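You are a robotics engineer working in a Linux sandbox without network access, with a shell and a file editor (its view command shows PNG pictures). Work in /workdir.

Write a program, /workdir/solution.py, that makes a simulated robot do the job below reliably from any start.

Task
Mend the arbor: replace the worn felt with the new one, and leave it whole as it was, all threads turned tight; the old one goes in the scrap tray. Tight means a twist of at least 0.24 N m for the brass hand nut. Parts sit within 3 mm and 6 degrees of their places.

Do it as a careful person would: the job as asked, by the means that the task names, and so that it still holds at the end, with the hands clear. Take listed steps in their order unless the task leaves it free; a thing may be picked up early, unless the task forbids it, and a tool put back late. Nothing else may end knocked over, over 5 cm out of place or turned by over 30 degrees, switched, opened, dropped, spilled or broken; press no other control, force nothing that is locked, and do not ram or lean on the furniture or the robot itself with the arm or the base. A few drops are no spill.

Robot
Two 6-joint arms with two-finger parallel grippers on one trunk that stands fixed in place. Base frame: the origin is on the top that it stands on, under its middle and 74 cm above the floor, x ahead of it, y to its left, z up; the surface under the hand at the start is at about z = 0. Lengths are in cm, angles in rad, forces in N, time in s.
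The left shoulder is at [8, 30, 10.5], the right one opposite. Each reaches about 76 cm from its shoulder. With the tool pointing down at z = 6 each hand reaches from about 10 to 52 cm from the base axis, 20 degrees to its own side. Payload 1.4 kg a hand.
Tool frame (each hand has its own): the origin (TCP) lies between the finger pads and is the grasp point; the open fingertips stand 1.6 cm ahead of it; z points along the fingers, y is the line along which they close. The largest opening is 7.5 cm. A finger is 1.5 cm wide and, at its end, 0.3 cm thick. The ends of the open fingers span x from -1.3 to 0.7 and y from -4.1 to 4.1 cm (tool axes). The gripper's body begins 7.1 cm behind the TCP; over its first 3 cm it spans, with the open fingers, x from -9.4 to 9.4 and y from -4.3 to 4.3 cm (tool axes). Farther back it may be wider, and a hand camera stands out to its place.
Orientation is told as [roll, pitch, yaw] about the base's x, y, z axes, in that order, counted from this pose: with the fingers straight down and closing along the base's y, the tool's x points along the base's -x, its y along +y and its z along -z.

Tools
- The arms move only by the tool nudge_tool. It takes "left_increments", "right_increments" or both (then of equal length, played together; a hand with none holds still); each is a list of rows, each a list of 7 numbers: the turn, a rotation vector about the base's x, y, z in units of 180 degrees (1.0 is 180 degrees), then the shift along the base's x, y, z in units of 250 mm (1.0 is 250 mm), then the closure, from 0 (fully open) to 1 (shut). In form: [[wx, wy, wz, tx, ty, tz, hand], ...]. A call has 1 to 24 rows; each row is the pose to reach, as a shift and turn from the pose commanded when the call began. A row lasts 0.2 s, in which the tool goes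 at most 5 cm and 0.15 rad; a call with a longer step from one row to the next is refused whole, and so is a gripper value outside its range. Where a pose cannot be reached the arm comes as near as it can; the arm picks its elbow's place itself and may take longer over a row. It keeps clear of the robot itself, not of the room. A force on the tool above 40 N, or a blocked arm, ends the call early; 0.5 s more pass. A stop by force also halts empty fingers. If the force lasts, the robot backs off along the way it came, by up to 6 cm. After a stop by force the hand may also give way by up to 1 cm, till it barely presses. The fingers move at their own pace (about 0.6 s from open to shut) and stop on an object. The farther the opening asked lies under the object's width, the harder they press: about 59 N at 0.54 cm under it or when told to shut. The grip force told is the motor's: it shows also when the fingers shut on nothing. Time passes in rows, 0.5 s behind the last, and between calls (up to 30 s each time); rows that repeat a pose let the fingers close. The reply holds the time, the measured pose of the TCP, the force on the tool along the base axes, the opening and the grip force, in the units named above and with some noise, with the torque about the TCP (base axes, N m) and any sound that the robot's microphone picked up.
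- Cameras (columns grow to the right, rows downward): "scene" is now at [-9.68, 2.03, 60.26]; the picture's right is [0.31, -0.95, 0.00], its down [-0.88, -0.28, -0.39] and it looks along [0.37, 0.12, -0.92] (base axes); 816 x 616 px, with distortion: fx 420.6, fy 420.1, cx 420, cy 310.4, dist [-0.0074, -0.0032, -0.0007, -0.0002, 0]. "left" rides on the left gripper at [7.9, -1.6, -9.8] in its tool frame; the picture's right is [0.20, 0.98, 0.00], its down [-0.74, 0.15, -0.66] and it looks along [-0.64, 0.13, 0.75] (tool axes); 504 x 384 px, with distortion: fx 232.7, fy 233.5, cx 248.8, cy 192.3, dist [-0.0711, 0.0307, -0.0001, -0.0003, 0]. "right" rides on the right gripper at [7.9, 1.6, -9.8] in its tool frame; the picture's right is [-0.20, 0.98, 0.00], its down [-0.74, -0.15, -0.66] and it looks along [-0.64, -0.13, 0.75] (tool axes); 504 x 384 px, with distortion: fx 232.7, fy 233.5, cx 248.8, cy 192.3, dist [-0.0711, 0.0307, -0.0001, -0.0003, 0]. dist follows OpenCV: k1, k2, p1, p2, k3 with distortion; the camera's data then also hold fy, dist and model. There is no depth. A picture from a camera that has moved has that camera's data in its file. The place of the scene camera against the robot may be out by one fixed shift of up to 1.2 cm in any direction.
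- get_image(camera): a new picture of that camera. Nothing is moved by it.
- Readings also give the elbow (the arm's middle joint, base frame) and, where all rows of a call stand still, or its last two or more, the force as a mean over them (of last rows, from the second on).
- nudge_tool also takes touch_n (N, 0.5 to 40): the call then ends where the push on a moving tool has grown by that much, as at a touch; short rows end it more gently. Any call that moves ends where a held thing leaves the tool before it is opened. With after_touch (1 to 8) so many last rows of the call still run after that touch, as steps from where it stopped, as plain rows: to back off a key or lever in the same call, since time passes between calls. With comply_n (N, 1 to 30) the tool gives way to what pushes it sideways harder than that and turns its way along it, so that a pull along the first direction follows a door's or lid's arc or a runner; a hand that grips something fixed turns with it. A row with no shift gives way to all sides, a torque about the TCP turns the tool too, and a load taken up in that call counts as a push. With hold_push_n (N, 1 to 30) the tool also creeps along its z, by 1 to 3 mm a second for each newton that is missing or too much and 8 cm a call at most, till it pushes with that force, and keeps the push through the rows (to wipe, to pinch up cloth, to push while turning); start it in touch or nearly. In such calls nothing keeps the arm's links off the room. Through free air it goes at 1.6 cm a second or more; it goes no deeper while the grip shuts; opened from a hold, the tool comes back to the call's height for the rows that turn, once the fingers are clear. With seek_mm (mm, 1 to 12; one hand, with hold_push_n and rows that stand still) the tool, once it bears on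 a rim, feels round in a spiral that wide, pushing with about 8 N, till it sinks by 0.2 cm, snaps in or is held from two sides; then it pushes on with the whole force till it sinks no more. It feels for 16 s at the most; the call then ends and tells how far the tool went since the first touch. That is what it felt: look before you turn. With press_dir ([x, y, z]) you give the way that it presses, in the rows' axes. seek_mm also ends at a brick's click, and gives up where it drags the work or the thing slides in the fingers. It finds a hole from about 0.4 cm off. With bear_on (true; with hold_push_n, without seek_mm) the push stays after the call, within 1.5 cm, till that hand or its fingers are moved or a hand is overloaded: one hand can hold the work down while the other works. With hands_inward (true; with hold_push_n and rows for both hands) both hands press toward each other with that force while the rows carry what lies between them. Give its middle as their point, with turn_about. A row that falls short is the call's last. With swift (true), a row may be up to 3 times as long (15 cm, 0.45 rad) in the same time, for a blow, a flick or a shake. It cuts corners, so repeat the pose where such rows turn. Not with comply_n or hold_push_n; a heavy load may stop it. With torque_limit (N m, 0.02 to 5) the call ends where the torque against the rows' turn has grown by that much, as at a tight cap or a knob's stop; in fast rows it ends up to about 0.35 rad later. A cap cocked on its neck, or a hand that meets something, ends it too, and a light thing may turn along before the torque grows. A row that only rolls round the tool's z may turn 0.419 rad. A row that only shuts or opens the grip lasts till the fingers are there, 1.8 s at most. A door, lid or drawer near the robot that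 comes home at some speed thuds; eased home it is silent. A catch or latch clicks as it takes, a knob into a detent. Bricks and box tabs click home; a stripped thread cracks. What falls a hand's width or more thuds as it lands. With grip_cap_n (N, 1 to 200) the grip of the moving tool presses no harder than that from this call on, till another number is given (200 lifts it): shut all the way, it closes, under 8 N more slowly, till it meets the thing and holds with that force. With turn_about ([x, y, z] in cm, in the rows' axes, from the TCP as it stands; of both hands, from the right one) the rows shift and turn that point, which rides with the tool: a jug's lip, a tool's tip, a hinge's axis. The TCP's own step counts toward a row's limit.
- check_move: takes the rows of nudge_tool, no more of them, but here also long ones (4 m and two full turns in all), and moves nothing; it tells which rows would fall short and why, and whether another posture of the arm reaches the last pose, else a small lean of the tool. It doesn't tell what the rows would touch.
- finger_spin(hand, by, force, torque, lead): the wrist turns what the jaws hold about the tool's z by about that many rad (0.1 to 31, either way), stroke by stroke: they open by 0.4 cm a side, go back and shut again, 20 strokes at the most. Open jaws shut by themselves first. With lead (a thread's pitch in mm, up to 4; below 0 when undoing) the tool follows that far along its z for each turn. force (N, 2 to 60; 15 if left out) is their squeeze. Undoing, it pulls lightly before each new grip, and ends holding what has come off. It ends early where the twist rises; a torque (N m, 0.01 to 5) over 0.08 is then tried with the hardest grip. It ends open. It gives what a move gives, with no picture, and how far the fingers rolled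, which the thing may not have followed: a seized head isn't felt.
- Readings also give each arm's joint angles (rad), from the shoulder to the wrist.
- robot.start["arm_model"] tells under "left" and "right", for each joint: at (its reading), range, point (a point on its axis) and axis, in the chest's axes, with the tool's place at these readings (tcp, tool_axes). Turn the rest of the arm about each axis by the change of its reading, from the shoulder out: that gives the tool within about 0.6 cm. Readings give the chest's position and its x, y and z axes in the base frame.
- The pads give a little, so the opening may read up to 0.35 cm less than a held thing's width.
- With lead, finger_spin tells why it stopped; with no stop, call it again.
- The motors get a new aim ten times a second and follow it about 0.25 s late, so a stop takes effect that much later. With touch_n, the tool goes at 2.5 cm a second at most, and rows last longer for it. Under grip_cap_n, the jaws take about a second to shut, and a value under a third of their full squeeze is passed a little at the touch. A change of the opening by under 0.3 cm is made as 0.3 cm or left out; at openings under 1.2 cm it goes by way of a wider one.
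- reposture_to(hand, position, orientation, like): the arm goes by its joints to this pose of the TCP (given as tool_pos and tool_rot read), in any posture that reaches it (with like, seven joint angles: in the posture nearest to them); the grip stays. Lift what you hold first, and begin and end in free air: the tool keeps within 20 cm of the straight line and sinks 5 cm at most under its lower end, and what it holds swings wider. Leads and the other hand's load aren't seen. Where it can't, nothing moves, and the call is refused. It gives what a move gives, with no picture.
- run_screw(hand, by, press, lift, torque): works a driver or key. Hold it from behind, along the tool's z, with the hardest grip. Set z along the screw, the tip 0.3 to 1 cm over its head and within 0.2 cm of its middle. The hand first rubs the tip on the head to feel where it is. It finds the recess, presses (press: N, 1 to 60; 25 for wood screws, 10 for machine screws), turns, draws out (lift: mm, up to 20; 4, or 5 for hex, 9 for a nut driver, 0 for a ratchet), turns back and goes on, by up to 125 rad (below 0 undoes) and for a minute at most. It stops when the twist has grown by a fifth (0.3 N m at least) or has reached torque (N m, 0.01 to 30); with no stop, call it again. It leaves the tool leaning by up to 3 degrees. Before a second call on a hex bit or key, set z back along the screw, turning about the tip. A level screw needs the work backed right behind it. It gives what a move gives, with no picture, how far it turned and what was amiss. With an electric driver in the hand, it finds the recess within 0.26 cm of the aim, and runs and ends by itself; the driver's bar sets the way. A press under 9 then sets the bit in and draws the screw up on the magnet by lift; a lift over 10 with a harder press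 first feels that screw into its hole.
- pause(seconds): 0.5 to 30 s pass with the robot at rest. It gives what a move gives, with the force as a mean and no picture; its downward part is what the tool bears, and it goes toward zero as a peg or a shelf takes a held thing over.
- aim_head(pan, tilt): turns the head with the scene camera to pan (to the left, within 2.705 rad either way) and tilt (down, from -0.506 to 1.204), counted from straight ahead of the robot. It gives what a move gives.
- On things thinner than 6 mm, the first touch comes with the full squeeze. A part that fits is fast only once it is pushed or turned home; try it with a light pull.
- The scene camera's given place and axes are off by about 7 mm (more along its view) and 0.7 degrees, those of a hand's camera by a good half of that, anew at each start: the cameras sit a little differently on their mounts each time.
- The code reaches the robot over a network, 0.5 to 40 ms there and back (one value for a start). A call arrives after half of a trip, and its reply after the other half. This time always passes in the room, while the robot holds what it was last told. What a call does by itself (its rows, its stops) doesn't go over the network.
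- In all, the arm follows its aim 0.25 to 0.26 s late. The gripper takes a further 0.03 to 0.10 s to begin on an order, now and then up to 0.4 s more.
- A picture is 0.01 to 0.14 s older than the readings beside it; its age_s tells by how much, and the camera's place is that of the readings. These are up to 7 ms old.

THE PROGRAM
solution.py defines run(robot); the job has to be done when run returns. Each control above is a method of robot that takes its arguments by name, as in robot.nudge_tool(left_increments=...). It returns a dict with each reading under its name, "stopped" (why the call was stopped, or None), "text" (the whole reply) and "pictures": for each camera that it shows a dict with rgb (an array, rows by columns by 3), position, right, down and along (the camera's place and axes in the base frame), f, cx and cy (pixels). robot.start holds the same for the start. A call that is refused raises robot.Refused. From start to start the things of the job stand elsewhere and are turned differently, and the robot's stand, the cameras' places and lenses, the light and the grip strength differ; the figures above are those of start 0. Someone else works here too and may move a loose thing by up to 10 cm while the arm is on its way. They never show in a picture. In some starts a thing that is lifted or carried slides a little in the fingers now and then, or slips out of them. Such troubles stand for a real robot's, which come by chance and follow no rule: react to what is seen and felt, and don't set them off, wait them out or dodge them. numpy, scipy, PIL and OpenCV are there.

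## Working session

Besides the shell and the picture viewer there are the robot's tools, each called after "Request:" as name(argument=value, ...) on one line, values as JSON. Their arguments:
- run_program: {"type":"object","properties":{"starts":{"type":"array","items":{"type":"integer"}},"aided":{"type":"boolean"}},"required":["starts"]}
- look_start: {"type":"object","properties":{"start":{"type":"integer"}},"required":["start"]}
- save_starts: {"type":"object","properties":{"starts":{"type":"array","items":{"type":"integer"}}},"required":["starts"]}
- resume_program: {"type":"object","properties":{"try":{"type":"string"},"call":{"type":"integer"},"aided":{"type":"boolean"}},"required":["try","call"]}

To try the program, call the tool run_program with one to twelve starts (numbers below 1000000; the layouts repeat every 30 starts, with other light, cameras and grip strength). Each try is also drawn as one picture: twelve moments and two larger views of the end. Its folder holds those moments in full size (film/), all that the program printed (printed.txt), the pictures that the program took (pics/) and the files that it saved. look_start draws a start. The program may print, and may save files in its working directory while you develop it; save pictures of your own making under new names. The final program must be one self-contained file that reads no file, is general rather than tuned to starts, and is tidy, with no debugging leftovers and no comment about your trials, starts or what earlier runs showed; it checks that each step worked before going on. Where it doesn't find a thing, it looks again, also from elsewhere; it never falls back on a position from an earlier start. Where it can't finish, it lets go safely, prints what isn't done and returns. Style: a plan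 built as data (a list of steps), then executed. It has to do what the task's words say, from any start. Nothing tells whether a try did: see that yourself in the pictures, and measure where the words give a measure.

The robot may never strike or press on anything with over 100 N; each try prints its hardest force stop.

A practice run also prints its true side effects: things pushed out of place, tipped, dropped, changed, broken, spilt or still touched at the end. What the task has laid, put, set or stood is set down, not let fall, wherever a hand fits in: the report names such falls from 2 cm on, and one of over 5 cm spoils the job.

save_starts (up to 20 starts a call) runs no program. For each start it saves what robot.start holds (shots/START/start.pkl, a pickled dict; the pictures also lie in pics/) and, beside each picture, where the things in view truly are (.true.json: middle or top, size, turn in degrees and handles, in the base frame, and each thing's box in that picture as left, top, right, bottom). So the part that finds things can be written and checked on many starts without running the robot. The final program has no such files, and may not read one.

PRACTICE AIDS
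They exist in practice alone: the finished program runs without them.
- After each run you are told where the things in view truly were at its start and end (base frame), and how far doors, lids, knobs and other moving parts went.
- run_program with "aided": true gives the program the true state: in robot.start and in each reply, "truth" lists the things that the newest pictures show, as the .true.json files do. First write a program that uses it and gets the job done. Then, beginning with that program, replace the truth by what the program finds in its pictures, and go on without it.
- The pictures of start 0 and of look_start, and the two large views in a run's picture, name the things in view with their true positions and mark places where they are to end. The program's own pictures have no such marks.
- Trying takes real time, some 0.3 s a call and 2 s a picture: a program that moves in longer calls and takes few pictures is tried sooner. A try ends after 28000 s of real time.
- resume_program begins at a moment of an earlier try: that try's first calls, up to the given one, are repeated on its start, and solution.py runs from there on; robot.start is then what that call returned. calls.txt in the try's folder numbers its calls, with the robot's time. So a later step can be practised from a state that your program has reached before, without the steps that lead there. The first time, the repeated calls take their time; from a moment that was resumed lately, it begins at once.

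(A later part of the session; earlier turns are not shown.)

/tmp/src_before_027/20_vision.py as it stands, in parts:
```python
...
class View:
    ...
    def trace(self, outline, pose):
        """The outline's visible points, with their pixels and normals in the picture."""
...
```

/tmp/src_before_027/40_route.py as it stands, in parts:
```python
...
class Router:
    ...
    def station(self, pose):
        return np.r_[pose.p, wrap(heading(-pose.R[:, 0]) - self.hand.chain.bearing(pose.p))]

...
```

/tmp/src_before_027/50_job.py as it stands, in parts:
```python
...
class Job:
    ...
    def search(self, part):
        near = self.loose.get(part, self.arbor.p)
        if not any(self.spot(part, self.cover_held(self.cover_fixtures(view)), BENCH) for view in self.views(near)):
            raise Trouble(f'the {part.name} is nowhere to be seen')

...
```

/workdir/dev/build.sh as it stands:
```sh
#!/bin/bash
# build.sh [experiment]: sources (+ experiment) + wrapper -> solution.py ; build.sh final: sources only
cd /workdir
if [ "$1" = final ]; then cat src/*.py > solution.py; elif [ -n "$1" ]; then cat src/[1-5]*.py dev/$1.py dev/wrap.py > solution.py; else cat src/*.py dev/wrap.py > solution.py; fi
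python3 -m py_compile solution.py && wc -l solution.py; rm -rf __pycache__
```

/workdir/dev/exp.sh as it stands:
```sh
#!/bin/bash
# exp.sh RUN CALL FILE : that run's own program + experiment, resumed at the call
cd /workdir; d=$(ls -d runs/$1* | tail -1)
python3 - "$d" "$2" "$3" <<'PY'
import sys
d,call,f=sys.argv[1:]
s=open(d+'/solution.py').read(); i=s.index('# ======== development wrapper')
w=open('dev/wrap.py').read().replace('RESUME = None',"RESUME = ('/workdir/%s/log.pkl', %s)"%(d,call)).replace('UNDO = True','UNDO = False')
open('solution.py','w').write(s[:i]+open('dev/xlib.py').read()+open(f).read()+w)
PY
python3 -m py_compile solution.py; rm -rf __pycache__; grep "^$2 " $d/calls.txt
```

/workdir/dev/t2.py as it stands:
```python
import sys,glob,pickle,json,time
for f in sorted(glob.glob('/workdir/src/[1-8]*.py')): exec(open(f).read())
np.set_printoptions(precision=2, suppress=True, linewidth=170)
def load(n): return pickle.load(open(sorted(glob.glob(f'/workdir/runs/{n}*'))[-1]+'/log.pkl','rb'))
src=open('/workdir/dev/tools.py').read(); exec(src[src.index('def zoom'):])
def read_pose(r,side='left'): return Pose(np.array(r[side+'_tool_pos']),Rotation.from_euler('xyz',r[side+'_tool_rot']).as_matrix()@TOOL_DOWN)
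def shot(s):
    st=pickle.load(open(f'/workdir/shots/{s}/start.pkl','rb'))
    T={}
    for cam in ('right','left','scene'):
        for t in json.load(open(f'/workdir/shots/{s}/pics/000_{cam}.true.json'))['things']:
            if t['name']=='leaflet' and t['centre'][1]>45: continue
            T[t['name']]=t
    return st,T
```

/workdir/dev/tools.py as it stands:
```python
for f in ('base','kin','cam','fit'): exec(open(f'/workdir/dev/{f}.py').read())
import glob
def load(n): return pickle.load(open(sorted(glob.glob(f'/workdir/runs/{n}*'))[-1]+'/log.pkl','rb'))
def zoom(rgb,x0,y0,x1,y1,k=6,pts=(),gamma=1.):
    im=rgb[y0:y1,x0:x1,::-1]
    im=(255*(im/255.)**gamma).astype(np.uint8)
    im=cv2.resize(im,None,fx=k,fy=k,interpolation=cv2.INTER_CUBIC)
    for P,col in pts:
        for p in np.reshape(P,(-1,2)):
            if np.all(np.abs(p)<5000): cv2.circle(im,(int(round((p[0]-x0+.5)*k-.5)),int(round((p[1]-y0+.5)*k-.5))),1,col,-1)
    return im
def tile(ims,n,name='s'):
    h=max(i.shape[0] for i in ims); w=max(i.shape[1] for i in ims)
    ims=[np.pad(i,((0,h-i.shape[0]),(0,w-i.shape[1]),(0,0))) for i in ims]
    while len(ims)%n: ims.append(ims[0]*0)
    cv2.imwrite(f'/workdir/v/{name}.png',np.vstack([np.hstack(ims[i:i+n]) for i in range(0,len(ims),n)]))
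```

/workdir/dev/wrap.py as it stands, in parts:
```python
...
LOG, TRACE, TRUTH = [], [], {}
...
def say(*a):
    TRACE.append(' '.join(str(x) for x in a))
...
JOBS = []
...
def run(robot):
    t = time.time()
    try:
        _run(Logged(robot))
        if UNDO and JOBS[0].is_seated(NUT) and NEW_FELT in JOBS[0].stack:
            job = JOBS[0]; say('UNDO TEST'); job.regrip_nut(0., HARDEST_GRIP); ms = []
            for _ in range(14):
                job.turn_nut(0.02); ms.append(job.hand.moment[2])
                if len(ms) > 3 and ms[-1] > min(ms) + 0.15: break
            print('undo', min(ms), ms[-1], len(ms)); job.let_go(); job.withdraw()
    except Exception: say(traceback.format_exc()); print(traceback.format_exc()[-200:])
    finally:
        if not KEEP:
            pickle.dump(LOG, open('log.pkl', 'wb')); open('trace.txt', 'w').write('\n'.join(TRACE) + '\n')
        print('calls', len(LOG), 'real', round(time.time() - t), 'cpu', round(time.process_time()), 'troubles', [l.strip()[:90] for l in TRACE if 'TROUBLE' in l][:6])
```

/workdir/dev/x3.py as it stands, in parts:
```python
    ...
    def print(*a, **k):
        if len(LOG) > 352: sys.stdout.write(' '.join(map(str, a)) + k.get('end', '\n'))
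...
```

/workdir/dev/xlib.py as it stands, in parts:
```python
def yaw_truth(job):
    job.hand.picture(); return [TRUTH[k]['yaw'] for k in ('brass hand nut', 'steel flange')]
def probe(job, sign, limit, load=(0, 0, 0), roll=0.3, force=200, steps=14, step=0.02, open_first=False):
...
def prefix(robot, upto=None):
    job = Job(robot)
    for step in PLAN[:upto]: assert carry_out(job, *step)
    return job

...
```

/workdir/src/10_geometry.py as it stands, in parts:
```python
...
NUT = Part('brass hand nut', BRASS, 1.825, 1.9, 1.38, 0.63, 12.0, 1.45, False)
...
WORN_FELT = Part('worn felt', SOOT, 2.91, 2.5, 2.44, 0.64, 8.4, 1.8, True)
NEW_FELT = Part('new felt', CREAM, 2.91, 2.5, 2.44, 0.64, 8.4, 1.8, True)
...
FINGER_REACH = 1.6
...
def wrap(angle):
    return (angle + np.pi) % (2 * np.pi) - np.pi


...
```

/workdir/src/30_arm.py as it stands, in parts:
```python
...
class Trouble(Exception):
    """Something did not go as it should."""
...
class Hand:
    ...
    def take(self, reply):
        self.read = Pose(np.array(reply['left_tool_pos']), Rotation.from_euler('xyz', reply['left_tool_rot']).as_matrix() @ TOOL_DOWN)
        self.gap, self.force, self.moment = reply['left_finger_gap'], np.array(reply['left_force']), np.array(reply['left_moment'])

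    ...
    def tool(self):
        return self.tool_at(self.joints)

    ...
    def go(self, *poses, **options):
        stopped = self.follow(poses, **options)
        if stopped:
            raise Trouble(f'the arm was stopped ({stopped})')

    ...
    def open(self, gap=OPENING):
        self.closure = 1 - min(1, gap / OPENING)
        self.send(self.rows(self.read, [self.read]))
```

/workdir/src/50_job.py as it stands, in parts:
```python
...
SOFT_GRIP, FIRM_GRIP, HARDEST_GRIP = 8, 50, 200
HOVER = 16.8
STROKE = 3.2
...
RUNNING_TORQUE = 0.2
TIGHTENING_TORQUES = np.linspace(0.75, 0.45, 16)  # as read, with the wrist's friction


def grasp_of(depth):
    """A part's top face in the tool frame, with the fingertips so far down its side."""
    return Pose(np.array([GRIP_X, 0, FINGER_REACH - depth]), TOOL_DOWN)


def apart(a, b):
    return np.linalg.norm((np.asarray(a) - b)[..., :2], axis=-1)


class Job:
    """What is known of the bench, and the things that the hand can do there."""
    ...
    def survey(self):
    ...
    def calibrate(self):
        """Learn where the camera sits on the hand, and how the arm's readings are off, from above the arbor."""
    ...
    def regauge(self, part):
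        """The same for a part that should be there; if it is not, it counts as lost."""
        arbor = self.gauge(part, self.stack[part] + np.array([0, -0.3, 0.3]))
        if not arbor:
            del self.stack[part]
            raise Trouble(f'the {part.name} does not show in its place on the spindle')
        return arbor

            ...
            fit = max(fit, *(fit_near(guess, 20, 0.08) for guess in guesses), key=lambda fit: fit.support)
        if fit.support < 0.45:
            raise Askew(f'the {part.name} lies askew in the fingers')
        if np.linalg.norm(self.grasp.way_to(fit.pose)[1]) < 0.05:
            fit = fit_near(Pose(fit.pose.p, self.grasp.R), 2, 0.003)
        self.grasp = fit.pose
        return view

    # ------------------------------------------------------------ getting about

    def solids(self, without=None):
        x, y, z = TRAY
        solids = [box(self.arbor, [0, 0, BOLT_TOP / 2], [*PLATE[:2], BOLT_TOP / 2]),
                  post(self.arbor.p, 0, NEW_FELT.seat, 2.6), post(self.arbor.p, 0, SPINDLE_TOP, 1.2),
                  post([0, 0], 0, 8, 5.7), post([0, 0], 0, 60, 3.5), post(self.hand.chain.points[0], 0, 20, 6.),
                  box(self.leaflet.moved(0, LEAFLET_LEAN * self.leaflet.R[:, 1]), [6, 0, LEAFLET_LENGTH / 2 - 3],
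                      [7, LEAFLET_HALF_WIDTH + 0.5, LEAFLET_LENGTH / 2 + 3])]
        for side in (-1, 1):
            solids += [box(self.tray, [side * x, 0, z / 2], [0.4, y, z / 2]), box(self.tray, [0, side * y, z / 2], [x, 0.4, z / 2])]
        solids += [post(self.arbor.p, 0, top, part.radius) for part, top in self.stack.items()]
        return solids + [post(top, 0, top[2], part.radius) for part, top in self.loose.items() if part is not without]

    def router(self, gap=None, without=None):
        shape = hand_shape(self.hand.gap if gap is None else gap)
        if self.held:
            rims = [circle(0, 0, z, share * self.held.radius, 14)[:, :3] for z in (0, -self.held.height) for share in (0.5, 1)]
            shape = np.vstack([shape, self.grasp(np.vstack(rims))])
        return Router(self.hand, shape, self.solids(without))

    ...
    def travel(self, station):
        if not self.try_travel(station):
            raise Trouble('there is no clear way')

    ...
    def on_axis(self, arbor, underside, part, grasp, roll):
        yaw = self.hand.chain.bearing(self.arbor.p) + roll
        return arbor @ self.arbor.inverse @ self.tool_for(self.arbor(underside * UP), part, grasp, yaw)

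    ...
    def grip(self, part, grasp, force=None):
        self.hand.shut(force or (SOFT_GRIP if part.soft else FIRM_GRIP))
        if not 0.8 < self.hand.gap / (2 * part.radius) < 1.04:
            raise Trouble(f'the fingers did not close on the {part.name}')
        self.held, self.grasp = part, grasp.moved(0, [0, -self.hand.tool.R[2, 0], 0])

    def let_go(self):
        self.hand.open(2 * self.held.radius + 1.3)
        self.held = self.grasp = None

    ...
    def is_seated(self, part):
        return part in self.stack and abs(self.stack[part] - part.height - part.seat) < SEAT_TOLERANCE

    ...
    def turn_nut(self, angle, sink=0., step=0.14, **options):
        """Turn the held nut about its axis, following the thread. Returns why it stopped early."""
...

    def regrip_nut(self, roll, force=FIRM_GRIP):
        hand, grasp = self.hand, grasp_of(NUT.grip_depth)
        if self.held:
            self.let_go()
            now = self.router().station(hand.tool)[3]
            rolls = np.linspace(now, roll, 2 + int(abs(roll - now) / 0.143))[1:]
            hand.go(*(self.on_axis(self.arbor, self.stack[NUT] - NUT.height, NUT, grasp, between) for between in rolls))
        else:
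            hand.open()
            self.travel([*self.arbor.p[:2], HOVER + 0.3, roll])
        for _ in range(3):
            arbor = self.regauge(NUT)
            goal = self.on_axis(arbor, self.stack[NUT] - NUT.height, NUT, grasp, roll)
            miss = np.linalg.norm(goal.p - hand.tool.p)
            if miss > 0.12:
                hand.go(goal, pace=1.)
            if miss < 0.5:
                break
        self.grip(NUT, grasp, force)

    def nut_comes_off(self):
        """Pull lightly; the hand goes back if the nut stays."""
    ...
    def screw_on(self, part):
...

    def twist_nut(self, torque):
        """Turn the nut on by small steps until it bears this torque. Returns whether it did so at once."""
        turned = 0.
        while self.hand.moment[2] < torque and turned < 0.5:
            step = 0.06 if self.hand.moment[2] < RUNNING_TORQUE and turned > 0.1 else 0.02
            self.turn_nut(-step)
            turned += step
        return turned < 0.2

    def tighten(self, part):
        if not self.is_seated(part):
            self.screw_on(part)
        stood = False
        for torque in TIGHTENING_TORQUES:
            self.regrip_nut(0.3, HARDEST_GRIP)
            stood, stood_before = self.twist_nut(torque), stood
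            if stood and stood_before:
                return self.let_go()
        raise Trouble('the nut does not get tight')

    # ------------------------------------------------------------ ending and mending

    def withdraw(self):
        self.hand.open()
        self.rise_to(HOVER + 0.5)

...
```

Request:
resume_program(try="027_start4", call=9, aided=true)

```text
start 4: the program ran to its end; ended at 294 s after 367 calls; force stops 0; side effects: none; picture: runs/031_start4/film.png
truly, at the start (base frame, cm): new felt middle [19.2, 21.1, 1.3], turned 13.0 degrees; steel flange middle [19.0, 7.0, 11.5], turned -90.0 degrees; brass hand nut middle [19.0, 7.0, 12.9], turned -90.0 degrees; worn felt middle [19.0, 7.0, 9.7], turned -90.0 degrees; tray top [15.0, -10.0, 0.4], turned -90.0 degrees; dial gauge middle [23.0, 50.0, 6.2], turned -90.0 degrees; gauge holder middle [23.0, 50.0, 2.4], turned -90.0 degrees; leaflet middle [40.4, 1.3, 13.3], turned -100.0 degrees; scrap tray middle [15.0, -10.0, 1.5], turned -90.0 degrees; black clamp knob middle [9.0, 45.0, 1.1], turned 90.0 degrees; leaflet middle [41.9, 68.0, 13.3], turned -90.0 degrees; blue gauge arm middle [10.4, 53.0, 1.2], turned -86.0 degrees; granite gauge stand middle [18.0, 68.0, 9.1], turned -90.0 degrees
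truly, at the end (base frame, cm): new felt middle [19.2, 21.1, 1.3], turned 13.0 degrees; steel flange middle [19.0, 7.0, 11.4], turned -90.0 degrees; brass hand nut middle [19.0, 7.0, 12.9], turned 121.0 degrees; worn felt middle [19.0, 7.0, 9.6], turned -90.0 degrees; tray top [15.0, -10.0, 0.4], turned -90.0 degrees; scrap tray middle [15.0, -10.0, 1.5], turned -90.0 degrees; leaflet middle [40.4, 1.3, 13.3], turned -100.0 degrees; black clamp knob middle [9.0, 45.0, 1.1], turned 90.0 degrees
undo  (0, 0, 0.4) r0.2 gap 3.44 F [-2.  3. -4.] turned 0.23 10 17 12 11 10 5 12 6 5 4 3 1 [-77.0, -90.0]
A: stop under push, low torque
tight (0, 0, -1) r0.6 gap 3.48 F [ 2. -4.  9.] turned -1.06 8 6 3 11 7 7 5 5 7 8 10 8 6 6 4 7 [-133.0, -90.0]
tight (0, 0, -1) r0.6 gap 3.44 F [ 2. -5.  9.] turned -1.05 6 4 5 11 8 5 4 10 10 7 11 10 2 8 7 9 [168.0, -90.0]
tight (0, 0, -1) r0.6 gap 3.44 F [ 2. -3.  7.] turned -1.06 6 8 8 6 9 8 10 3 13 10 9 11 7 9 9 9 [108.0, -90.0]
tight (0, 0, -1) r0.6 gap 3.44 F [ 3. -4. 10.] turned -0.04 6 6 41 [106.0, -90.0]
undo  (0, 0, 0.4) r0.3 gap 3.52 F [-2.  4. -5.] turned 0.21 5 5 3 9 9 5 2 2 2 0 8 3 [118.0, -90.0]
B: stop under push, high torque
tight (0, 0, -1) r0.6 gap 3.48 F [ 2. -4.  9.] turned -0.63 51 68 60 59 56 48 40 36 40 16 26 26 53 55 64 86 [106.0, -90.0]
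undo  (0, 0, 0.4) r0.3 gap 3.52 F [-1.  2. -4.] turned 0.27 7 11 5 2 1 6 7 1 8 3 0 5 8 1 [121.0, -90.0]
C: stop, twist with pull, push only
tight (0, 0, -1) r0.6 gap 3.52 F [ 2. -3.  9.] turned -0.27 4 7 4 7 3 7 6 4 8 42 [106.0, -90.0]
tight (0, 0, 0.4) r0.3 gap 3.52 F [-3.  4. -5.] turned -0.24 22 29 53 50 48 44 34 32 26 27 11 8 18 26 [106.0, -90.0]
tight (0, 0, -1) r0.3 gap 3.52 F [ 2. -3.  7.] turned 0.00  [106.0, -90.0]
undo  (0, 0, 0.4) r0.3 gap 3.52 F [-2.  3. -4.] turned 0.26 3 1 8 2 5 6 6 2 6 4 9 6 6 5 [121.0, -90.0]
D: stop, low twist with pull
tight (0, 0, -1) r0.6 gap 3.52 F [ 3. -4.  9.] turned -0.26 5 7 8 4 1 3 3 8 7 31 [106.0, -90.0]
tight (0, 0, 0.4) r0.3 gap 3.52 F [-1.  2. -4.] turned -0.01 22 38 [106.0, -90.0]
undo  (0, 0, 0.4) r0.3 gap 3.52 F [-2.  3. -4.] turned 0.27 5 13 11 1 1 9 10 5 1 1 3 1 5 10 [121.0, -90.0]
calls 377 real 531 cpu 7 troubles []
```

```bash
cd /workdir && cat > /tmp/ph.py <<'EOF'
exec(open('/workdir/dev/t2.py').read())
for name in sys.argv[1:]:
    L=load(name); seq=[]
    for n,(c,kw,r) in enumerate(L):
        if c=='get_image' and (n>345 or name>'030'):
            T={t['name']:t for t in r['truth']}
            if 'brass hand nut' in T:
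                f='new felt' if name<'030' else 'worn felt'
                e=(int(T['brass hand nut']['yaw']),*[x for k in ('brass hand nut','steel flange',f) for x in (T[k]['foot_top_z'][0],T[k]['centre'][2],T[k]['foot_top_z'][1])],*T['steel flange']['centre'][:2],T['brass hand nut']['tilt'])
                if not seq or seq[-1]!=e: seq.append(e); print(n,e)
EOF
python3 /tmp/ph.py 031 030 029; python3 - <<'EOF'
import json
for t in json.load(open('/workdir/shots/0/pics/000_scene.true.json'))['things']:
    if t['name'] in ('brass hand nut','steel flange','worn felt','new felt'): print(t)
EOF
```

```text
1 (-90, 12.0, 12.9, 13.9, 10.9, 11.5, 12.0, 8.4, 9.7, 10.9, 19.0, 7.0, 0)
32 (-77, 12.0, 13.0, 13.9, 10.9, 11.5, 12.0, 8.4, 9.7, 10.9, 19.0, 7.0, 0)
77 (-133, 12.0, 12.9, 13.9, 10.9, 11.4, 12.0, 8.4, 9.6, 10.9, 19.0, 7.0, 0)
121 (168, 12.0, 12.9, 13.9, 10.9, 11.4, 12.0, 8.4, 9.6, 10.9, 19.0, 7.0, 0)
165 (108, 11.9, 12.9, 13.8, 10.8, 11.4, 11.9, 8.4, 9.6, 10.9, 19.0, 7.0, 0)
176 (106, 11.9, 12.9, 13.8, 10.8, 11.4, 11.9, 8.4, 9.6, 10.9, 19.0, 7.0, 0)
197 (118, 11.9, 12.9, 13.8, 10.8, 11.4, 11.9, 8.4, 9.6, 10.9, 19.0, 7.0, 0)
230 (106, 11.9, 12.9, 13.8, 10.8, 11.4, 11.9, 8.4, 9.6, 10.9, 19.0, 7.0, 0)
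252 (121, 11.9, 12.9, 13.8, 10.8, 11.4, 11.9, 8.4, 9.6, 10.9, 19.0, 7.0, 0)
271 (106, 11.9, 12.9, 13.8, 10.8, 11.4, 11.9, 8.4, 9.6, 10.9, 19.0, 7.0, 0)
323 (121, 11.9, 12.9, 13.8, 10.8, 11.4, 11.9, 8.4, 9.6, 10.9, 19.0, 7.0, 0)
342 (106, 11.9, 12.9, 13.8, 10.8, 11.4, 11.9, 8.4, 9.6, 10.9, 19.0, 7.0, 0)
376 (121, 11.9, 12.9, 13.8, 10.8, 11.4, 11.9, 8.4, 9.6, 10.9, 19.0, 7.0, 0)
351 (-115, 12.0, 12.9, 13.9, 10.9, 11.4, 12.0, 8.4, 9.6, 10.9, 19.0, 7.0, 0)
376 (-162, 12.0, 12.9, 13.9, 10.9, 11.4, 12.0, 8.4, 9.6, 10.9, 19.0, 7.0, 0)
401 (177, 11.9, 12.9, 13.8, 10.8, 11.4, 11.9, 8.4, 9.6, 10.9, 19.0, 7.0, 0)
472 (-165, 11.9, 12.9, 13.8, 10.8, 11.4, 11.9, 8.4, 9.6, 10.9, 19.0, 7.0, 0)
495 (-150, 12.0, 12.9, 13.9, 10.8, 11.4, 11.9, 8.4, 9.6, 10.9, 19.0, 7.0, 0)
518 (-134, 12.0, 12.9, 13.9, 10.8, 11.4, 11.9, 8.4, 9.6, 10.9, 19.0, 7.0, 0)
550 (-107, 12.0, 12.9, 13.9, 10.8, 11.4, 11.9, 8.4, 9.6, 10.9, 19.0, 7.0, 0)
581 (-81, 12.0, 12.9, 13.9, 10.8, 11.4, 11.9, 8.4, 9.6, 10.9, 19.0, 7.0, 0)
612 (-109, 12.0, 12.9, 13.9, 10.8, 11.4, 11.9, 8.4, 9.6, 10.9, 19.0, 7.0, 0)
634 (-93, 12.0, 12.9, 13.9, 10.8, 11.4, 11.9, 8.4, 9.6, 10.9, 19.0, 7.0, 0)
{'name': 'new felt', 'centre': [18.1, 21.3, 1.3], 'size': [5.8, 5.8, 2.5], 'yaw': -82.0, 'tilt': 0, 'foot_top_z': [0.0, 2.5], 'box': [337, 252, 376, 291]}
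{'name': 'steel flange', 'centre': [19.0, 7.0, 11.5], 'size': [4.2, 4.2, 1.1], 'yaw': -90.0, 'tilt': 0, 'foot_top_z': [10.9, 12.0], 'box': [434, 248, 467, 274]}
{'name': 'brass hand nut', 'centre': [19.0, 7.0, 12.9], 'size': [3.6, 3.6, 1.9], 'yaw': -90.0, 'tilt': 0, 'foot_top_z': [12.0, 13.9], 'box': [438, 237, 466, 266]}
{'name': 'worn felt', 'centre': [19.0, 7.0, 9.7], 'size': [5.8, 5.8, 2.5], 'yaw': -90.0, 'tilt': 0, 'foot_top_z': [8.4, 10.9], 'box': [428, 245, 472, 288]}
```

```bash
cd /workdir && cat > /tmp/x5.py <<'EOF'
def to_lock(job, limit, load=(0, 0, 0)):
    for _ in range(6):
        ms = probe(job, -1, limit, load, steps=24, step=0.02, roll=0.6, open_first=True)[1]
        if len(ms) < 24: return
def run(robot):
    job = prefix(robot, 2)
    probe(job, 1, 1.2, roll=-0.3, steps=8, step=0.1)
    print('T1 pull on a free nut')
    probe(job, -1, 0.6, (0, 0, 0.8), steps=12, open_first=True)
    print('T1b pull to the lock'); to_lock(job, 0.6, (0, 0, 0.5))
    probe(job, 1, 0.36, steps=10, open_first=True)
    print('T4 neutral, wait'); to_lock(job, 0.7)
    job.robot.pause(seconds=30)
    probe(job, 1, 0.36, steps=10, open_first=True)
    print('T2 push 0.25, 0.5'); to_lock(job, 0.7)
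    probe(job, 1, 0.36, (0, 0, -0.25), steps=0)
    probe(job, 1, 0.36, steps=10, open_first=True)
    to_lock(job, 0.7)
    probe(job, 1, 0.36, (0, 0, -0.5), steps=0)
    probe(job, 1, 0.36, steps=10, open_first=True)
    print('finger_spin')
    probe(job, 1, 1.2, roll=-0.3, steps=14, step=0.1)
    job.regrip_nut(0.)
    r = job.robot.finger_spin(hand='left', by=6., force=20, torque=0.36, lead=1.75); job.hand.take(r); job.hand.closure = 0.3
    print([l for l in r['text'].split('\n') if not l.startswith(('right', 'left_', 'chest', 'head', 't:', 'left joints'))], yaw_truth(job))
    probe(job, 1, 1.2, steps=12, open_first=True)
EOF
dev/exp.sh 027_start4 9 /tmp/x5.py
```

```text
9 14.2 s get_image
```

Request:
resume_program(try="027_start4", call=9, aided=true)

```text
start 4: the program ran to its end; ended at 320 s after 326 calls; force stops 1, the hardest at 40 N; side effects: pa worn is still touched; picture: runs/032_start4/film.png
truly, at the start (base frame, cm): new felt middle [19.2, 21.1, 1.3], turned 13.0 degrees; steel flange middle [19.0, 7.0, 11.5], turned -90.0 degrees; brass hand nut middle [19.0, 7.0, 12.9], turned -90.0 degrees; worn felt middle [19.0, 7.0, 9.7], turned -90.0 degrees; tray top [15.0, -10.0, 0.4], turned -90.0 degrees; dial gauge middle [23.0, 50.0, 6.2], turned -90.0 degrees; gauge holder middle [23.0, 50.0, 2.4], turned -90.0 degrees; leaflet middle [40.4, 1.3, 13.3], turned -100.0 degrees; scrap tray middle [15.0, -10.0, 1.5], turned -90.0 degrees; black clamp knob middle [9.0, 45.0, 1.1], turned 90.0 degrees; leaflet middle [41.9, 68.0, 13.3], turned -90.0 degrees; blue gauge arm middle [10.4, 53.0, 1.2], turned -86.0 degrees; granite gauge stand middle [18.0, 68.0, 9.1], turned -90.0 degrees
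truly, at the end (base frame, cm): new felt middle [19.2, 21.1, 1.3], turned 13.0 degrees; steel flange middle [19.0, 7.0, 11.5], turned 9.0 degrees; brass hand nut middle [19.0, 7.0, 13.0], turned -23.0 degrees; worn felt middle [19.0, 7.0, 9.7], turned 11.0 degrees; tray top [15.0, -10.0, 0.4], turned -90.0 degrees; scrap tray middle [15.0, -10.0, 1.5], turned -90.0 degrees; leaflet middle [40.4, 1.3, 13.3], turned -100.0 degrees; black clamp knob middle [9.0, 45.0, 1.1], turned 90.0 degrees; gauge holder middle [23.0, 50.0, 2.4], turned -90.0 degrees
undo  (0, 0, 0) r-0.3 gap 3.44 F [ 0. -1.  0.] turned 0.78 9 0 9 4 5 8 14 11 [-47.0, -90.0]
T1 pull on a free nut
tight (0, 0, 0.8) r0.3 gap 3.52 F [-3.  5. -9.] turned -0.23 8 10 10 8 6 6 8 12 3 7 12 7 [-60.0, -90.0]
T1b pull to the lock
tight (0, 0, 0.5) r0.6 gap 3.52 F [-2.  1. -4.] turned -0.45 5 6 8 5 6 8 8 9 7 5 7 3 7 10 15 16 [-86.0, -90.0]
tight (0, 0, 0.5) r0.6 gap 3.52 F [-3.  3. -6.] turned -0.43 19 22 18 23 20 22 26 26 31 26 43 35 38 33 32 31 [-105.0, -91.0]
tight (0, 0, 0.5) r0.6 gap 3.44 F [-2.  2. -5.] turned -0.16 4 19 17 27 28 35 44 44 30 38 52 56 65 [-110.0, -92.0]
undo  (0, 0, 0) r0.3 gap 3.48 F [-1.  2. -0.] turned 0.18 6 6 27 16 20 30 25 7 8 8 [-102.0, -92.0]
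T4 neutral, wait
tight (0, 0, 0) r0.6 gap 3.44 F [ 1. -3.  2.] turned -0.22 13 27 22 30 16 31 35 49 60 54 18 56 41 55 64 72 [-112.0, -93.0]
undo  (0, 0, 0) r0.3 gap 3.48 F [-2.  0. -1.] turned 0.15 0 14 11 9 12 11 10 23 17 31 [-109.0, -92.0]
T2 push 0.25, 0.5
tight (0, 0, 0) r0.6 gap 3.48 F [ 1. -2.  1.] turned -0.34 8 9 0 18 15 1 4 6 12 29 27 38 46 56 56 71 [-119.0, -93.0]
undo  (0, 0, -0.25) r0.3 gap 3.44 F [ 2. -3.  3.] turned 0.00  [-119.0, -93.0]
undo  (0, 0, 0) r0.3 gap 3.44 F [-0. -1.  0.] turned 0.01 11 35 52 [-119.0, -93.0]
tight (0, 0, 0) r0.6 gap 3.52 F [-1.  0. -0.] turned -0.46 36 19 32 34 7 5 29 26 12 29 25 10 26 24 10 6 [-133.0, -93.0]
tight (0, 0, 0) r0.6 gap 3.44 F [-0.  0.  0.] turned -0.12 8 36 48 57 57 70 6 28 53 62 74 [-137.0, -93.0]
undo  (0, 0, -0.5) r0.3 gap 3.52 F [ 1. -3.  5.] turned 0.00  [-137.0, -93.0]
undo  (0, 0, 0) r0.3 gap 3.52 F [ 0.  2. -1.] turned 0.01 10 24 38 [-137.0, -93.0]
finger_spin
undo  (0, 0, 0) r-0.3 gap 3.52 F [-0.  1. -0.] turned 1.39 43 8 10 9 16 26 46 19 11 31 23 14 9 11 [-75.0, -93.0]
['fingers rolled: 0.332', 'strokes: 2', 'stopped: the twist at the wrist rose to the torque asked for'] [-106.0, -94.0]
un_path>.Trouble: the arm was stopped (stopped in row 2 (left hand): the force on the tool passed its limit at 40 N (the readings are from after the stop); the commanded pose is now the measured one)

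calls 336 real 499 cpu 7 troubles ['TROUBLE in regrip_nut the arm was stopped (stopped in row 2 (left hand): the force on the ']
```

```bash
cd /workdir && tail -32 runs/032_start4/trace.txt | grep -v "^  File\|^    [a-z]\|\^\^" | cut -c1-170 | head -24
```

```text
regrip_nut 0.30 200
   #330 t315 n1 d [0. 0. 0.] w0.00 -> [19.46  8.48 11.65] yaw-2.541 F [0.7, -1.3, 1.2] Mz 0.03 gap 5.4
  #331 t318 n14 d [-0.17 -0.14  2.7 ] w1.81 -> [19.49  8.1  12.36] yaw-0.775 F [6.4, -3.4, -9.7] Mz -0.26 gap 5.6
   #332 pic left [('steel', [19.0, 7.0, 11.5], 1), ('brass', [19.0, 7.0, 13.0], 0), ('worn ', [19.0, 7.0, 9.7], 1)]
   arbor [-0.04  0.12  0.08] tilt[-0.1 -0.1] [(0.86, 146)] tool [19.34  6.02 12.06]
  gauge 14.02 (0.97, 58) of 3
  #333 t320 n3 d [-0.22  0.26  2.12] w0.05 -> [19.48  8.11 12.52] yaw-0.716 F [6.5, 0.9, -23.9] Mz -0.29 gap 5.6
   #334 pic left
   arbor [-0.05  0.12  0.11] tilt[-0.  -0.1] [(0.9, 146)] tool [19.31  6.02 12.23]
  gauge 14.05 (1.0, 54) of 3
  #335 t320 n3 d [-0.19  0.25  2.04] w-0.01 -> [19.52  7.99 12.38] yaw-0.726 F [-0.1, 1.0, -1.9] Mz -0.07 gap 5.6 stops so far: 1, the hardest at 40 N stopped in row 2 (l
  TROUBLE in regrip_nut the arm was stopped (stopped in row 2 (left hand): the force on the tool passed its limit at 40 N (the readings are from after the stop); the comm
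Traceback (most recent call last):
<run_path>.Trouble: the arm was stopped (stopped in row 2 (left hand): the force on the tool passed its limit at 40 N (the readings are from after the stop); the commande
```

```bash
cd /workdir && cat > dev/edit.py <<'EOF'
import re
s=None; path=None
def edit(p):
    global s,path
    save(); path='/workdir/'+p; s=open(path).read()
def save():
    if path: open(path,'w').write(s)
def sub(a,b):
    global s
    assert s.count(a)==1,(a,s.count(a))
    s=s.replace(a,b)
def method(name,new):
    global s
    m=re.search(r'    def %s\(.*?(?=\n    def |\n    @|\n    # ---|\n\n\S|\Z)'%name,s,re.S)
    assert m,name
    tail='\n' if s[m.end()-1]=='\n' else ''
    s=s[:m.start()]+new.strip('\n')+tail+s[m.end():]
EOF
python3 - <<'EOF'
exec(open('/workdir/dev/edit.py').read())
edit('src/50_job.py')
sub("TIGHTENING_TORQUES = np.linspace(0.75, 0.45, 16)  # as read, with the wrist's friction\n","TIGHTENING_TORQUE, PROVING_TORQUE = 0.68, 0.38  # N m as read, with the wrist's friction\n")
method('twist_nut','''
    def twist_nut(self, roll, torque):
        """Take the nut anew and turn it by small steps until it bears this torque (below 0: undoing).

        Returns whether it did so without giving way, and the roll at which the fingers then lay.
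        """
        hand, sense = self.hand, np.sign(torque)
        self.regrip_nut(roll, HARDEST_GRIP)
        start = self.roll
        for _ in range(30 if sense > 0 else 8):
            self.turn_nut(-0.02 * sense)
            if hand.moment[2] / torque > 1:
                break
        stood, roll = hand.moment[2] / torque > 1 and abs(self.roll - start) < 0.06, self.roll
        self.let_go()
        return stood, roll
''')
method('tighten','''
    def tighten(self, part):
        """Twist until the nut stands, and still does so after a rest, in both directions."""
        if not self.is_seated(part):
            self.screw_on(part)
        roll, passed = 1.2, 0
        tests = TIGHTENING_TORQUE, TIGHTENING_TORQUE, -PROVING_TORQUE
        for _ in range(20):
            stood, roll = self.twist_nut(roll if roll > -1 else 1.2, tests[passed])
            passed = passed + 1 if stood else 0
            if passed == len(tests):
                return
            if stood:
                self.robot.pause(seconds=5)
        raise Trouble('the nut does not get tight')
''')
method('regrip_nut','''
    def regrip_nut(self, roll, force=FIRM_GRIP):
        hand, grasp = self.hand, grasp_of(NUT.grip_depth)
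        if self.held:
            self.let_go()
        if apart(hand.tool.p, self.arbor.p) < 0.6 and hand.tool.p[2] < self.stack[NUT] + FINGER_REACH:
            rolls = np.linspace(self.roll, roll, 2 + int(abs(roll - self.roll) / 0.143))[1:]
            hand.go(*(self.on_axis(self.arbor, self.stack[NUT] - NUT.height, NUT, grasp, between) for between in rolls))
        else:
            hand.open()
            self.travel([*self.arbor.p[:2], HOVER + 0.3, roll])
        for _ in range(3):
            arbor = self.regauge(NUT)
            goal = self.on_axis(arbor, self.stack[NUT] - NUT.height, NUT, grasp, roll)
            miss = np.linalg.norm(goal.p - hand.tool.p)
            if miss > 0.12:
                hand.go(goal, pace=1.)
            if miss < 0.5:
                break
        self.grip(NUT, grasp, force)
''')
sub('''    # ------------------------------------------------------------ getting about
''','''    # ------------------------------------------------------------ getting about

    @property
    def roll(self):
        return self.router().station(self.hand.tool)[3]
''')
save()
edit('dev/wrap.py')
sub("""            job = JOBS[0]; say('UNDO TEST'); job.regrip_nut(0., HARDEST_GRIP); ms = []
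""","""            job = JOBS[0]; say('UNDO TEST'); job.robot.pause(seconds=5); job.regrip_nut(job.roll, HARDEST_GRIP); ms = []; fz = []
""")
sub("ms.append(job.hand.moment[2])","ms.append(job.hand.moment[2]); fz.append(job.hand.force[2])")
sub("print('undo', min(ms), ms[-1], len(ms));","print('undo', min(ms), ms[-1], len(ms), 'Fz %.0f' % np.mean(fz[:4]), 'nut', TRUTH.get('brass hand nut', {}).get('yaw'), 'twists', sum(l.lstrip().startswith('twist_nut =') for l in TRACE));")
save()
EOF
cat > dev/x6.py <<'EOF'


def run(robot):
    job = Job(robot); job.survey(); job.calibrate()
    job.regrip_nut(-STROKE / 2); job.turn_nut(STROKE)
    job.regrip_nut(-STROKE / 2); job.turn_nut(1.5)
    job.screw_on(NUT); job.tighten(NUT); job.withdraw()
    job.stack[NEW_FELT] = job.stack.pop(WORN_FELT)
EOF
cat > dev/tight.py <<'EOF'
import sys,re,glob
for d in sys.argv[1:]:
    for f in sorted(glob.glob(f'/workdir/runs/{d}*/trace.txt')):
        L=open(f).read().split('\n')
        try: i=next(k for k,l in enumerate(L) if l.lstrip().startswith('twist_nut'))
        except StopIteration: continue
        print('==',f.split('/')[-2]); cur=[]; fz=[]; ys=[]; head=''
        def flush():
            if cur: print('  ',head,'Fz%.0f'%(sum(fz)/len(fz)),'d%.2f'%(ys[-1]-ys[0]),' '.join(cur if len(cur)<13 else cur[:4]+['..']+cur[-7:]))
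        for k,l in enumerate(L[i:],i):
            if 'twist_nut' in l and '=' not in l or 'UNDO' in l: 
                flush(); cur=[]; fz=[]; ys=[]; head=l.strip()[-5:]+':'
            m=re.search(r'yaw(\S+) F \[\S+ \S+ (\S+)\] Mz (\S+) gap (\S+)',l)
            if m and 'turn_nut' in L[k-1]: cur.append('%d'%round(abs(100*float(m.group(3))))); fz.append(float(m.group(2))); ys.append(float(m.group(1)))
        flush()
EOF
dev/build.sh x6
```

```text
1399 solution.py
```

Request:
run_program(starts=[11,12,13,15,16,17], aided=true)

```text
start 11: the program ran to its end; ended at 200 s after 176 calls; force stops 0; side effects: none; picture: runs/033_start11/film.png
truly, at the start (base frame, cm): new felt middle [18.7, 18.3, 1.3], turned 60.0 degrees; steel flange middle [19.0, 7.0, 11.5], turned -90.0 degrees; brass hand nut middle [19.0, 7.0, 12.9], turned -90.0 degrees; worn felt middle [19.0, 7.0, 9.7], turned -90.0 degrees; tray top [15.0, -10.0, 0.4], turned -90.0 degrees; leaflet middle [45.0, 14.6, 13.3], turned -82.0 degrees; gauge holder middle [23.0, 50.0, 2.4], turned -90.0 degrees; black clamp knob middle [9.0, 45.0, 1.1], turned 90.0 degrees; blue gauge arm middle [10.4, 53.0, 1.2], turned -86.0 degrees; scrap tray middle [15.0, -10.0, 1.5], turned -90.0 degrees; leaflet middle [41.9, 68.0, 13.3], turned -90.0 degrees; granite gauge stand middle [18.0, 68.0, 9.1], turned -90.0 degrees
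truly, at the end (base frame, cm): new felt middle [18.7, 18.3, 1.3], turned 60.0 degrees; steel flange middle [19.0, 7.0, 11.4], turned -90.0 degrees; brass hand nut middle [19.0, 7.0, 12.9], turned -159.0 degrees; worn felt middle [19.0, 7.0, 9.6], turned -90.0 degrees; tray top [15.0, -10.0, 0.4], turned -90.0 degrees; scrap tray middle [15.0, -10.0, 1.5], turned -90.0 degrees; leaflet middle [45.0, 14.6, 13.3], turned -82.0 degrees; black clamp knob middle [9.0, 45.0, 1.1], turned 90.0 degrees
undo -0.95 -0.76 9 Fz 2 nut -159.0 twists 8
calls 177 real 333 cpu 6 troubles []

start 12: the program ran to its end; ended at 137 s after 89 calls; force stops 0; side effects: none; picture: runs/033_start12/film.png
truly, at the start (base frame, cm): new felt middle [26.2, -0.5, 1.3], turned -84.0 degrees; steel flange middle [19.0, 7.0, 11.5], turned -90.0 degrees; brass hand nut middle [19.0, 7.0, 12.9], turned -90.0 degrees; worn felt middle [19.0, 7.0, 9.7], turned -90.0 degrees; tray top [15.0, -10.0, 0.4], turned -90.0 degrees; gauge holder middle [23.0, 50.0, 2.4], turned -90.0 degrees; leaflet middle [45.6, 6.7, 13.3], turned -94.0 degrees; black clamp knob middle [9.0, 45.0, 1.1], turned 90.0 degrees; blue gauge arm middle [10.4, 53.0, 1.2], turned -86.0 degrees; scrap tray middle [15.0, -10.0, 1.5], turned -90.0 degrees; leaflet middle [41.9, 68.0, 13.3], turned -90.0 degrees; granite gauge stand middle [18.0, 68.0, 9.1], turned -90.0 degrees
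truly, at the end (base frame, cm): new felt middle [26.2, -0.5, 1.3], turned -84.0 degrees; steel flange middle [19.0, 7.0, 11.4], turned -90.0 degrees; brass hand nut middle [19.0, 7.0, 12.9], turned -145.0 degrees; worn felt middle [19.0, 7.0, 9.6], turned -90.0 degrees; tray top [15.0, -10.0, 0.4], turned -90.0 degrees; scrap tray middle [15.0, -10.0, 1.5], turned -90.0 degrees; leaflet middle [45.6, 6.7, 13.3], turned -94.0 degrees; black clamp knob middle [9.0, 45.0, 1.1], turned 90.0 degrees
undo -0.32 -0.1 8 Fz 1 nut -145.0 twists 3
calls 90 real 201 cpu 5 troubles []

start 13: the program ran to its end; ended at 178 s after 161 calls; force stops 0; side effects: none; picture: runs/033_start13/film.png
truly, at the start (base frame, cm): new felt middle [10.9, 8.8, 1.3], turned 133.0 degrees; steel flange middle [19.0, 7.0, 11.5], turned -90.0 degrees; brass hand nut middle [19.0, 7.0, 12.9], turned -90.0 degrees; worn felt middle [19.0, 7.0, 9.7], turned -90.0 degrees; tray top [15.0, -10.0, 0.4], turned -90.0 degrees; gauge holder middle [23.0, 50.0, 2.4], turned -90.0 degrees; black clamp knob middle [9.0, 45.0, 1.1], turned 90.0 degrees; leaflet middle [40.4, 2.6, 13.3], turned -96.0 degrees; blue gauge arm middle [10.4, 53.0, 1.2], turned -86.0 degrees; scrap tray middle [15.0, -10.0, 1.5], turned -90.0 degrees; leaflet middle [41.9, 68.0, 13.3], turned -90.0 degrees
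truly, at the end (base frame, cm): new felt middle [10.9, 8.8, 1.3], turned 133.0 degrees; steel flange middle [19.0, 7.0, 11.4], turned -90.0 degrees; brass hand nut middle [19.0, 7.0, 12.9], turned -155.0 degrees; worn felt middle [19.0, 7.0, 9.6], turned -90.0 degrees; tray top [15.0, -10.0, 0.4], turned -90.0 degrees; leaflet middle [40.4, 2.6, 13.3], turned -96.0 degrees; scrap tray middle [15.0, -10.0, 1.5], turned -90.0 degrees; black clamp knob middle [9.0, 45.0, 1.1], turned 90.0 degrees
undo -0.99 -0.34 10 Fz 2 nut -155.0 twists 5
calls 162 real 312 cpu 5 troubles []

start 15: the program ran to its end; ended at 262 s after 226 calls; force stops 0; side effects: none; picture: runs/033_start15/film.png
truly, at the start (base frame, cm): new felt middle [24.6, 24.1, 1.3], turned 174.0 degrees; steel flange middle [19.0, 7.0, 11.5], turned -90.0 degrees; brass hand nut middle [19.0, 7.0, 12.9], turned -90.0 degrees; worn felt middle [19.0, 7.0, 9.7], turned -90.0 degrees; tray top [15.0, -10.0, 0.4], turned -90.0 degrees; leaflet middle [45.0, 10.8, 13.3], turned -98.0 degrees; gauge holder middle [23.0, 50.0, 2.4], turned -90.0 degrees; black clamp knob middle [9.0, 45.0, 1.1], turned 90.0 degrees; blue gauge arm middle [10.4, 53.0, 1.2], turned -86.0 degrees; scrap tray middle [15.0, -10.0, 1.5], turned -90.0 degrees; leaflet middle [41.9, 68.0, 13.3], turned -90.0 degrees; granite gauge stand middle [18.0, 68.0, 9.1], turned -90.0 degrees
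truly, at the end (base frame, cm): new felt middle [24.6, 24.1, 1.3], turned 174.0 degrees; steel flange middle [19.0, 7.0, 11.4], turned -90.0 degrees; brass hand nut middle [19.0, 7.0, 12.9], turned -125.0 degrees; worn felt middle [19.0, 7.0, 9.6], turned -90.0 degrees; tray top [15.0, -10.0, 0.4], turned -90.0 degrees; scrap tray middle [15.0, -10.0, 1.5], turned -90.0 degrees; leaflet middle [45.0, 10.8, 13.3], turned -98.0 degrees; black clamp knob middle [9.0, 45.0, 1.1], turned 90.0 degrees
undo -0.28 -0.13 4 Fz 1 nut -125.0 twists 14
calls 227 real 439 cpu 6 troubles []

start 16: the program ran to its end; ended at 191 s after 153 calls; force stops 0; side effects: none; picture: runs/033_start16/film.png
truly, at the start (base frame, cm): new felt middle [20.2, 22.0, 1.3], turned 122.0 degrees; steel flange middle [19.0, 7.0, 11.5], turned -90.0 degrees; brass hand nut middle [19.0, 7.0, 12.9], turned -90.0 degrees; worn felt middle [19.0, 7.0, 9.7], turned -90.0 degrees; tray top [15.0, -10.0, 0.4], turned -90.0 degrees; leaflet middle [45.4, 15.7, 13.3], turned -72.0 degrees; dial gauge middle [23.0, 50.0, 6.2], turned -90.0 degrees; gauge holder middle [23.0, 50.0, 2.4], turned -90.0 degrees; black clamp knob middle [9.0, 45.0, 1.1], turned 90.0 degrees; blue gauge arm middle [10.4, 53.0, 1.2], turned -86.0 degrees; scrap tray middle [15.0, -10.0, 1.5], turned -90.0 degrees; leaflet middle [41.9, 68.0, 13.3], turned -90.0 degrees; granite gauge stand middle [18.0, 68.0, 9.1], turned -90.0 degrees
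truly, at the end (base frame, cm): new felt middle [20.2, 22.0, 1.3], turned 122.0 degrees; steel flange middle [19.0, 7.0, 11.4], turned -90.0 degrees; brass hand nut middle [19.0, 7.0, 12.9], turned -145.0 degrees; worn felt middle [19.0, 7.0, 9.6], turned -90.0 degrees; tray top [15.0, -10.0, 0.4], turned -90.0 degrees; scrap tray middle [15.0, -10.0, 1.5], turned -90.0 degrees; leaflet middle [45.4, 15.7, 13.3], turned -72.0 degrees; black clamp knob middle [9.0, 45.0, 1.1], turned 90.0 degrees
undo -0.3 -0.08 7 Fz 1 nut -145.0 twists 7
calls 154 real 319 cpu 6 troubles []

start 17: the program ran to its end; ended at 191 s after 168 calls; force stops 0; side effects: none; picture: runs/033_start17/film.png
truly, at the start (base frame, cm): new felt middle [22.9, 29.7, 1.3], turned 160.0 degrees; steel flange middle [19.0, 7.0, 11.5], turned -90.0 degrees; brass hand nut middle [19.0, 7.0, 12.9], turned -90.0 degrees; worn felt middle [19.0, 7.0, 9.7], turned -90.0 degrees; tray top [15.0, -10.0, 0.4], turned -90.0 degrees; dial gauge middle [23.0, 50.0, 6.2], turned -90.0 degrees; leaflet middle [37.7, -2.5, 13.3], turned -80.0 degrees; gauge holder middle [23.0, 50.0, 2.4], turned -90.0 degrees; scrap tray middle [15.0, -10.0, 1.5], turned -90.0 degrees; black clamp knob middle [9.0, 45.0, 1.1], turned 90.0 degrees; leaflet middle [41.9, 68.0, 13.3], turned -90.0 degrees; blue gauge arm middle [10.4, 53.0, 1.2], turned -86.0 degrees
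truly, at the end (base frame, cm): new felt middle [22.9, 29.7, 1.3], turned 160.0 degrees; steel flange middle [19.0, 7.0, 11.4], turned -90.0 degrees; brass hand nut middle [19.0, 7.0, 12.9], turned -135.0 degrees; worn felt middle [19.0, 7.0, 9.6], turned -90.0 degrees; tray top [15.0, -10.0, 0.4], turned -90.0 degrees; leaflet middle [37.7, -2.5, 13.3], turned -80.0 degrees; scrap tray middle [15.0, -10.0, 1.5], turned -90.0 degrees; black clamp knob middle [9.0, 45.0, 1.1], turned 90.0 degrees
undo -0.8 -0.46 14 Fz 0 nut -135.0 twists 6
calls 169 real 338 cpu 6 troubles []
```

```bash
cd /workdir && python3 dev/tight.py 033
```

```text
== 033_start11
    0.68: Fz-0 d-0.02 21 34 50 60 73
    0.68: Fz2 d-0.04 16 32 44 33 52 79
   -0.38: Fz1 d0.11 9 14 24 22 29 11 38 16
    0.68: Fz0 d-0.17 12 39 44 10 11 27 36 67 11 37 34 72
    0.68: Fz1 d-0.56 20 22 12 21 .. 40 13 28 32 47 12 17
    0.68: Fz-0 d-0.01 18 39 45 59 75
    0.68: Fz0 d-0.01 15 30 35 57 79
   -0.38: Fz1 d0.05 5 13 23 23 38 46
    TEST: Fz2 d0.08 22 37 61 62 84 86 95 81 76
== 033_start12
    0.68: Fz0 d-0.02 15 33 51 57 82
    0.68: Fz1 d-0.01 16 31 53 75
   -0.38: Fz0 d0.02 13 36 42
    TEST: Fz1 d0.14 1 8 15 27 27 31 32 10
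== 033_start13
    0.68: Fz1 d-0.58 1 3 17 8 .. 8 1 9 11 5 12 3
    0.68: Fz1 d-0.51 11 15 32 35 .. 10 31 9 27 41 60 68
    0.68: Fz0 d-0.02 13 33 44 55 63 87
    0.68: Fz0 d-0.01 15 29 46 62 76
   -0.38: Fz2 d0.02 17 21 25 41
    TEST: Fz2 d0.14 19 29 48 59 70 80 95 99 91 34
== 033_start15
    0.68: Fz0 d-0.02 21 37 61 63 68 92
    0.68: Fz-0 d-0.02 28 36 46 58 58 83
   -0.38: Fz1 d0.13 1 13 3 17 12 24 25 8
    0.68: Fz1 d-0.13 27 38 39 45 15 10 11 16 50 55 72
    0.68: Fz-0 d-0.02 17 26 67 63 74
    0.68: Fz-0 d-0.02 23 33 50 65 68 78
   -0.38: Fz1 d0.14 13 16 8 13 8 12 7 7
    0.68: Fz-0 d-0.02 28 44 45 55 71
    0.68: Fz-0 d-0.01 10 27 42 71
   -0.38: Fz1 d0.10 28 23 33 14 9 31 47
    0.68: Fz-0 d-0.22 17 32 46 10 .. 38 50 61 67 29 58 69
    0.68: Fz1 d-0.03 14 24 21 41 71
    0.68: Fz1 d-0.04 13 14 19 39 56 81
   -0.38: Fz1 d0.03 12 28 34 45
    TEST: Fz1 d0.06 14 12 28 13
== 033_start16
    0.68: Fz0 d-0.43 10 26 40 47 .. 31 39 40 49 50 66 69
    0.68: Fz1 d-0.05 12 23 39 13 36 52 77
    0.68: Fz-0 d-0.01 11 20 43 66 79
   -0.38: Fz-0 d0.06 3 8 14 24 26 40
    0.68: Fz0 d-0.04 20 30 38 50 60 66 78
    0.68: Fz1 d-0.01 13 32 53 65 75
   -0.38: Fz2 d0.03 12 20 28 40
    TEST: Fz1 d0.12 3 27 22 30 16 30 8
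== 033_start17
    0.68: Fz0 d-0.55 12 10 8 9 .. 7 8 24 34 38 28 33
    0.68: Fz0 d-0.26 15 47 44 29 .. 10 15 27 32 46 49 69
    0.68: Fz1 d-0.07 3 33 45 55 29 42 60 68 84
    0.68: Fz0 d-0.00 13 34 36 61 71
    0.68: Fz2 d-0.01 18 25 31 67 74
   -0.38: Fz0 d0.02 10 24 35 41
    TEST: Fz1 d0.23 14 21 38 29 .. 67 58 52 66 80 75 46
```

```bash
cd /workdir && python3 - <<'EOF'
exec(open('/workdir/dev/t2.py').read())
L=load('032')
i=next(n for n,e in enumerate(L) if e[0]=='finger_spin')
for n in range(i-2,i+3):
    c,kw,r=L[n]; print(n,c,r.get('t'),r.get('left_tool_pos'),r.get('left_tool_rot'),r.get('left_force'),r.get('left_finger_gap'),r.get('left_gripper_force'))
print(L[i][2]['text'][:900])
EOF
grep -l finger_spin runs/*/calls.txt
```

```text
326 nudge_tool 276.0 [19.26, 8.34, 14.36] [-0.04, 0.068, -1.03] [-0.2, 2.6, -0.4] 4.92 0.1
327 nudge_tool 277.5 [19.35, 8.33, 14.38] [-0.038, 0.068, -1.033] [-0.1, 0.2, -0.1] 3.44 50.6
328 finger_spin 314.1 [19.44, 8.52, 11.64] [-0.052, -0.024, -2.538] [0.5, 0.2, 0.7] 7.52 0.1
329 get_image None None None None None None
330 nudge_tool 315.0 [19.46, 8.48, 11.65] [-0.05, -0.024, -2.541] [0.7, -1.3, 1.2] 5.4 30.8
t: 314.1
left_tool_pos: [19.44, 8.52, 11.64]
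left_tool_rot: [-0.052, -0.024, -2.538]
left_force: [0.5, 0.2, 0.7]
left_mean force: [0.43, -0.33, 0.19]
left_moment: [0.02, 0.0, -0.01]
left_finger_gap: 7.52
left_gripper_force: 0.1
left_joint angles: [1.161, -0.007, 0.0, 1.864, 1.33, 1.538, -1.379]
left_elbow: [6.68, 28.29, 36.92]
right_tool_pos: [39.52, -29.7, 12.23]
right_tool_rot: [0.003, 0.039, 0.002]
right_force: [-1.1, -0.2, 1.6]
right_mean force: [-0.07, -0.01, -0.01]
right_moment: [-0.03, 0.01, 0.0]
right_finger_gap: 7.52
right_gripper_force: 0.0
right_joint angles: [0.007, 0.459, 0.0, 1.276, 1.445, 1.567, 0.005]
right_elbow: [19.72, -29.89, 34.21]
chest position: [0.01, 0.01, 10.5]
chest axes: [[1.0, 0.0, 0.0], [0.0, 1.0, 0.0], [0.0, 0.0, 1.0]]
head pan, tilt: [0.042, 1.133]
fingers rolled: 0.332
strokes: 2
stopped: the twist at the wrist rose to the torque asked for
runs/005_start2/calls.txt
runs/025_start2/calls.txt
runs/032_start4/calls.txt
```

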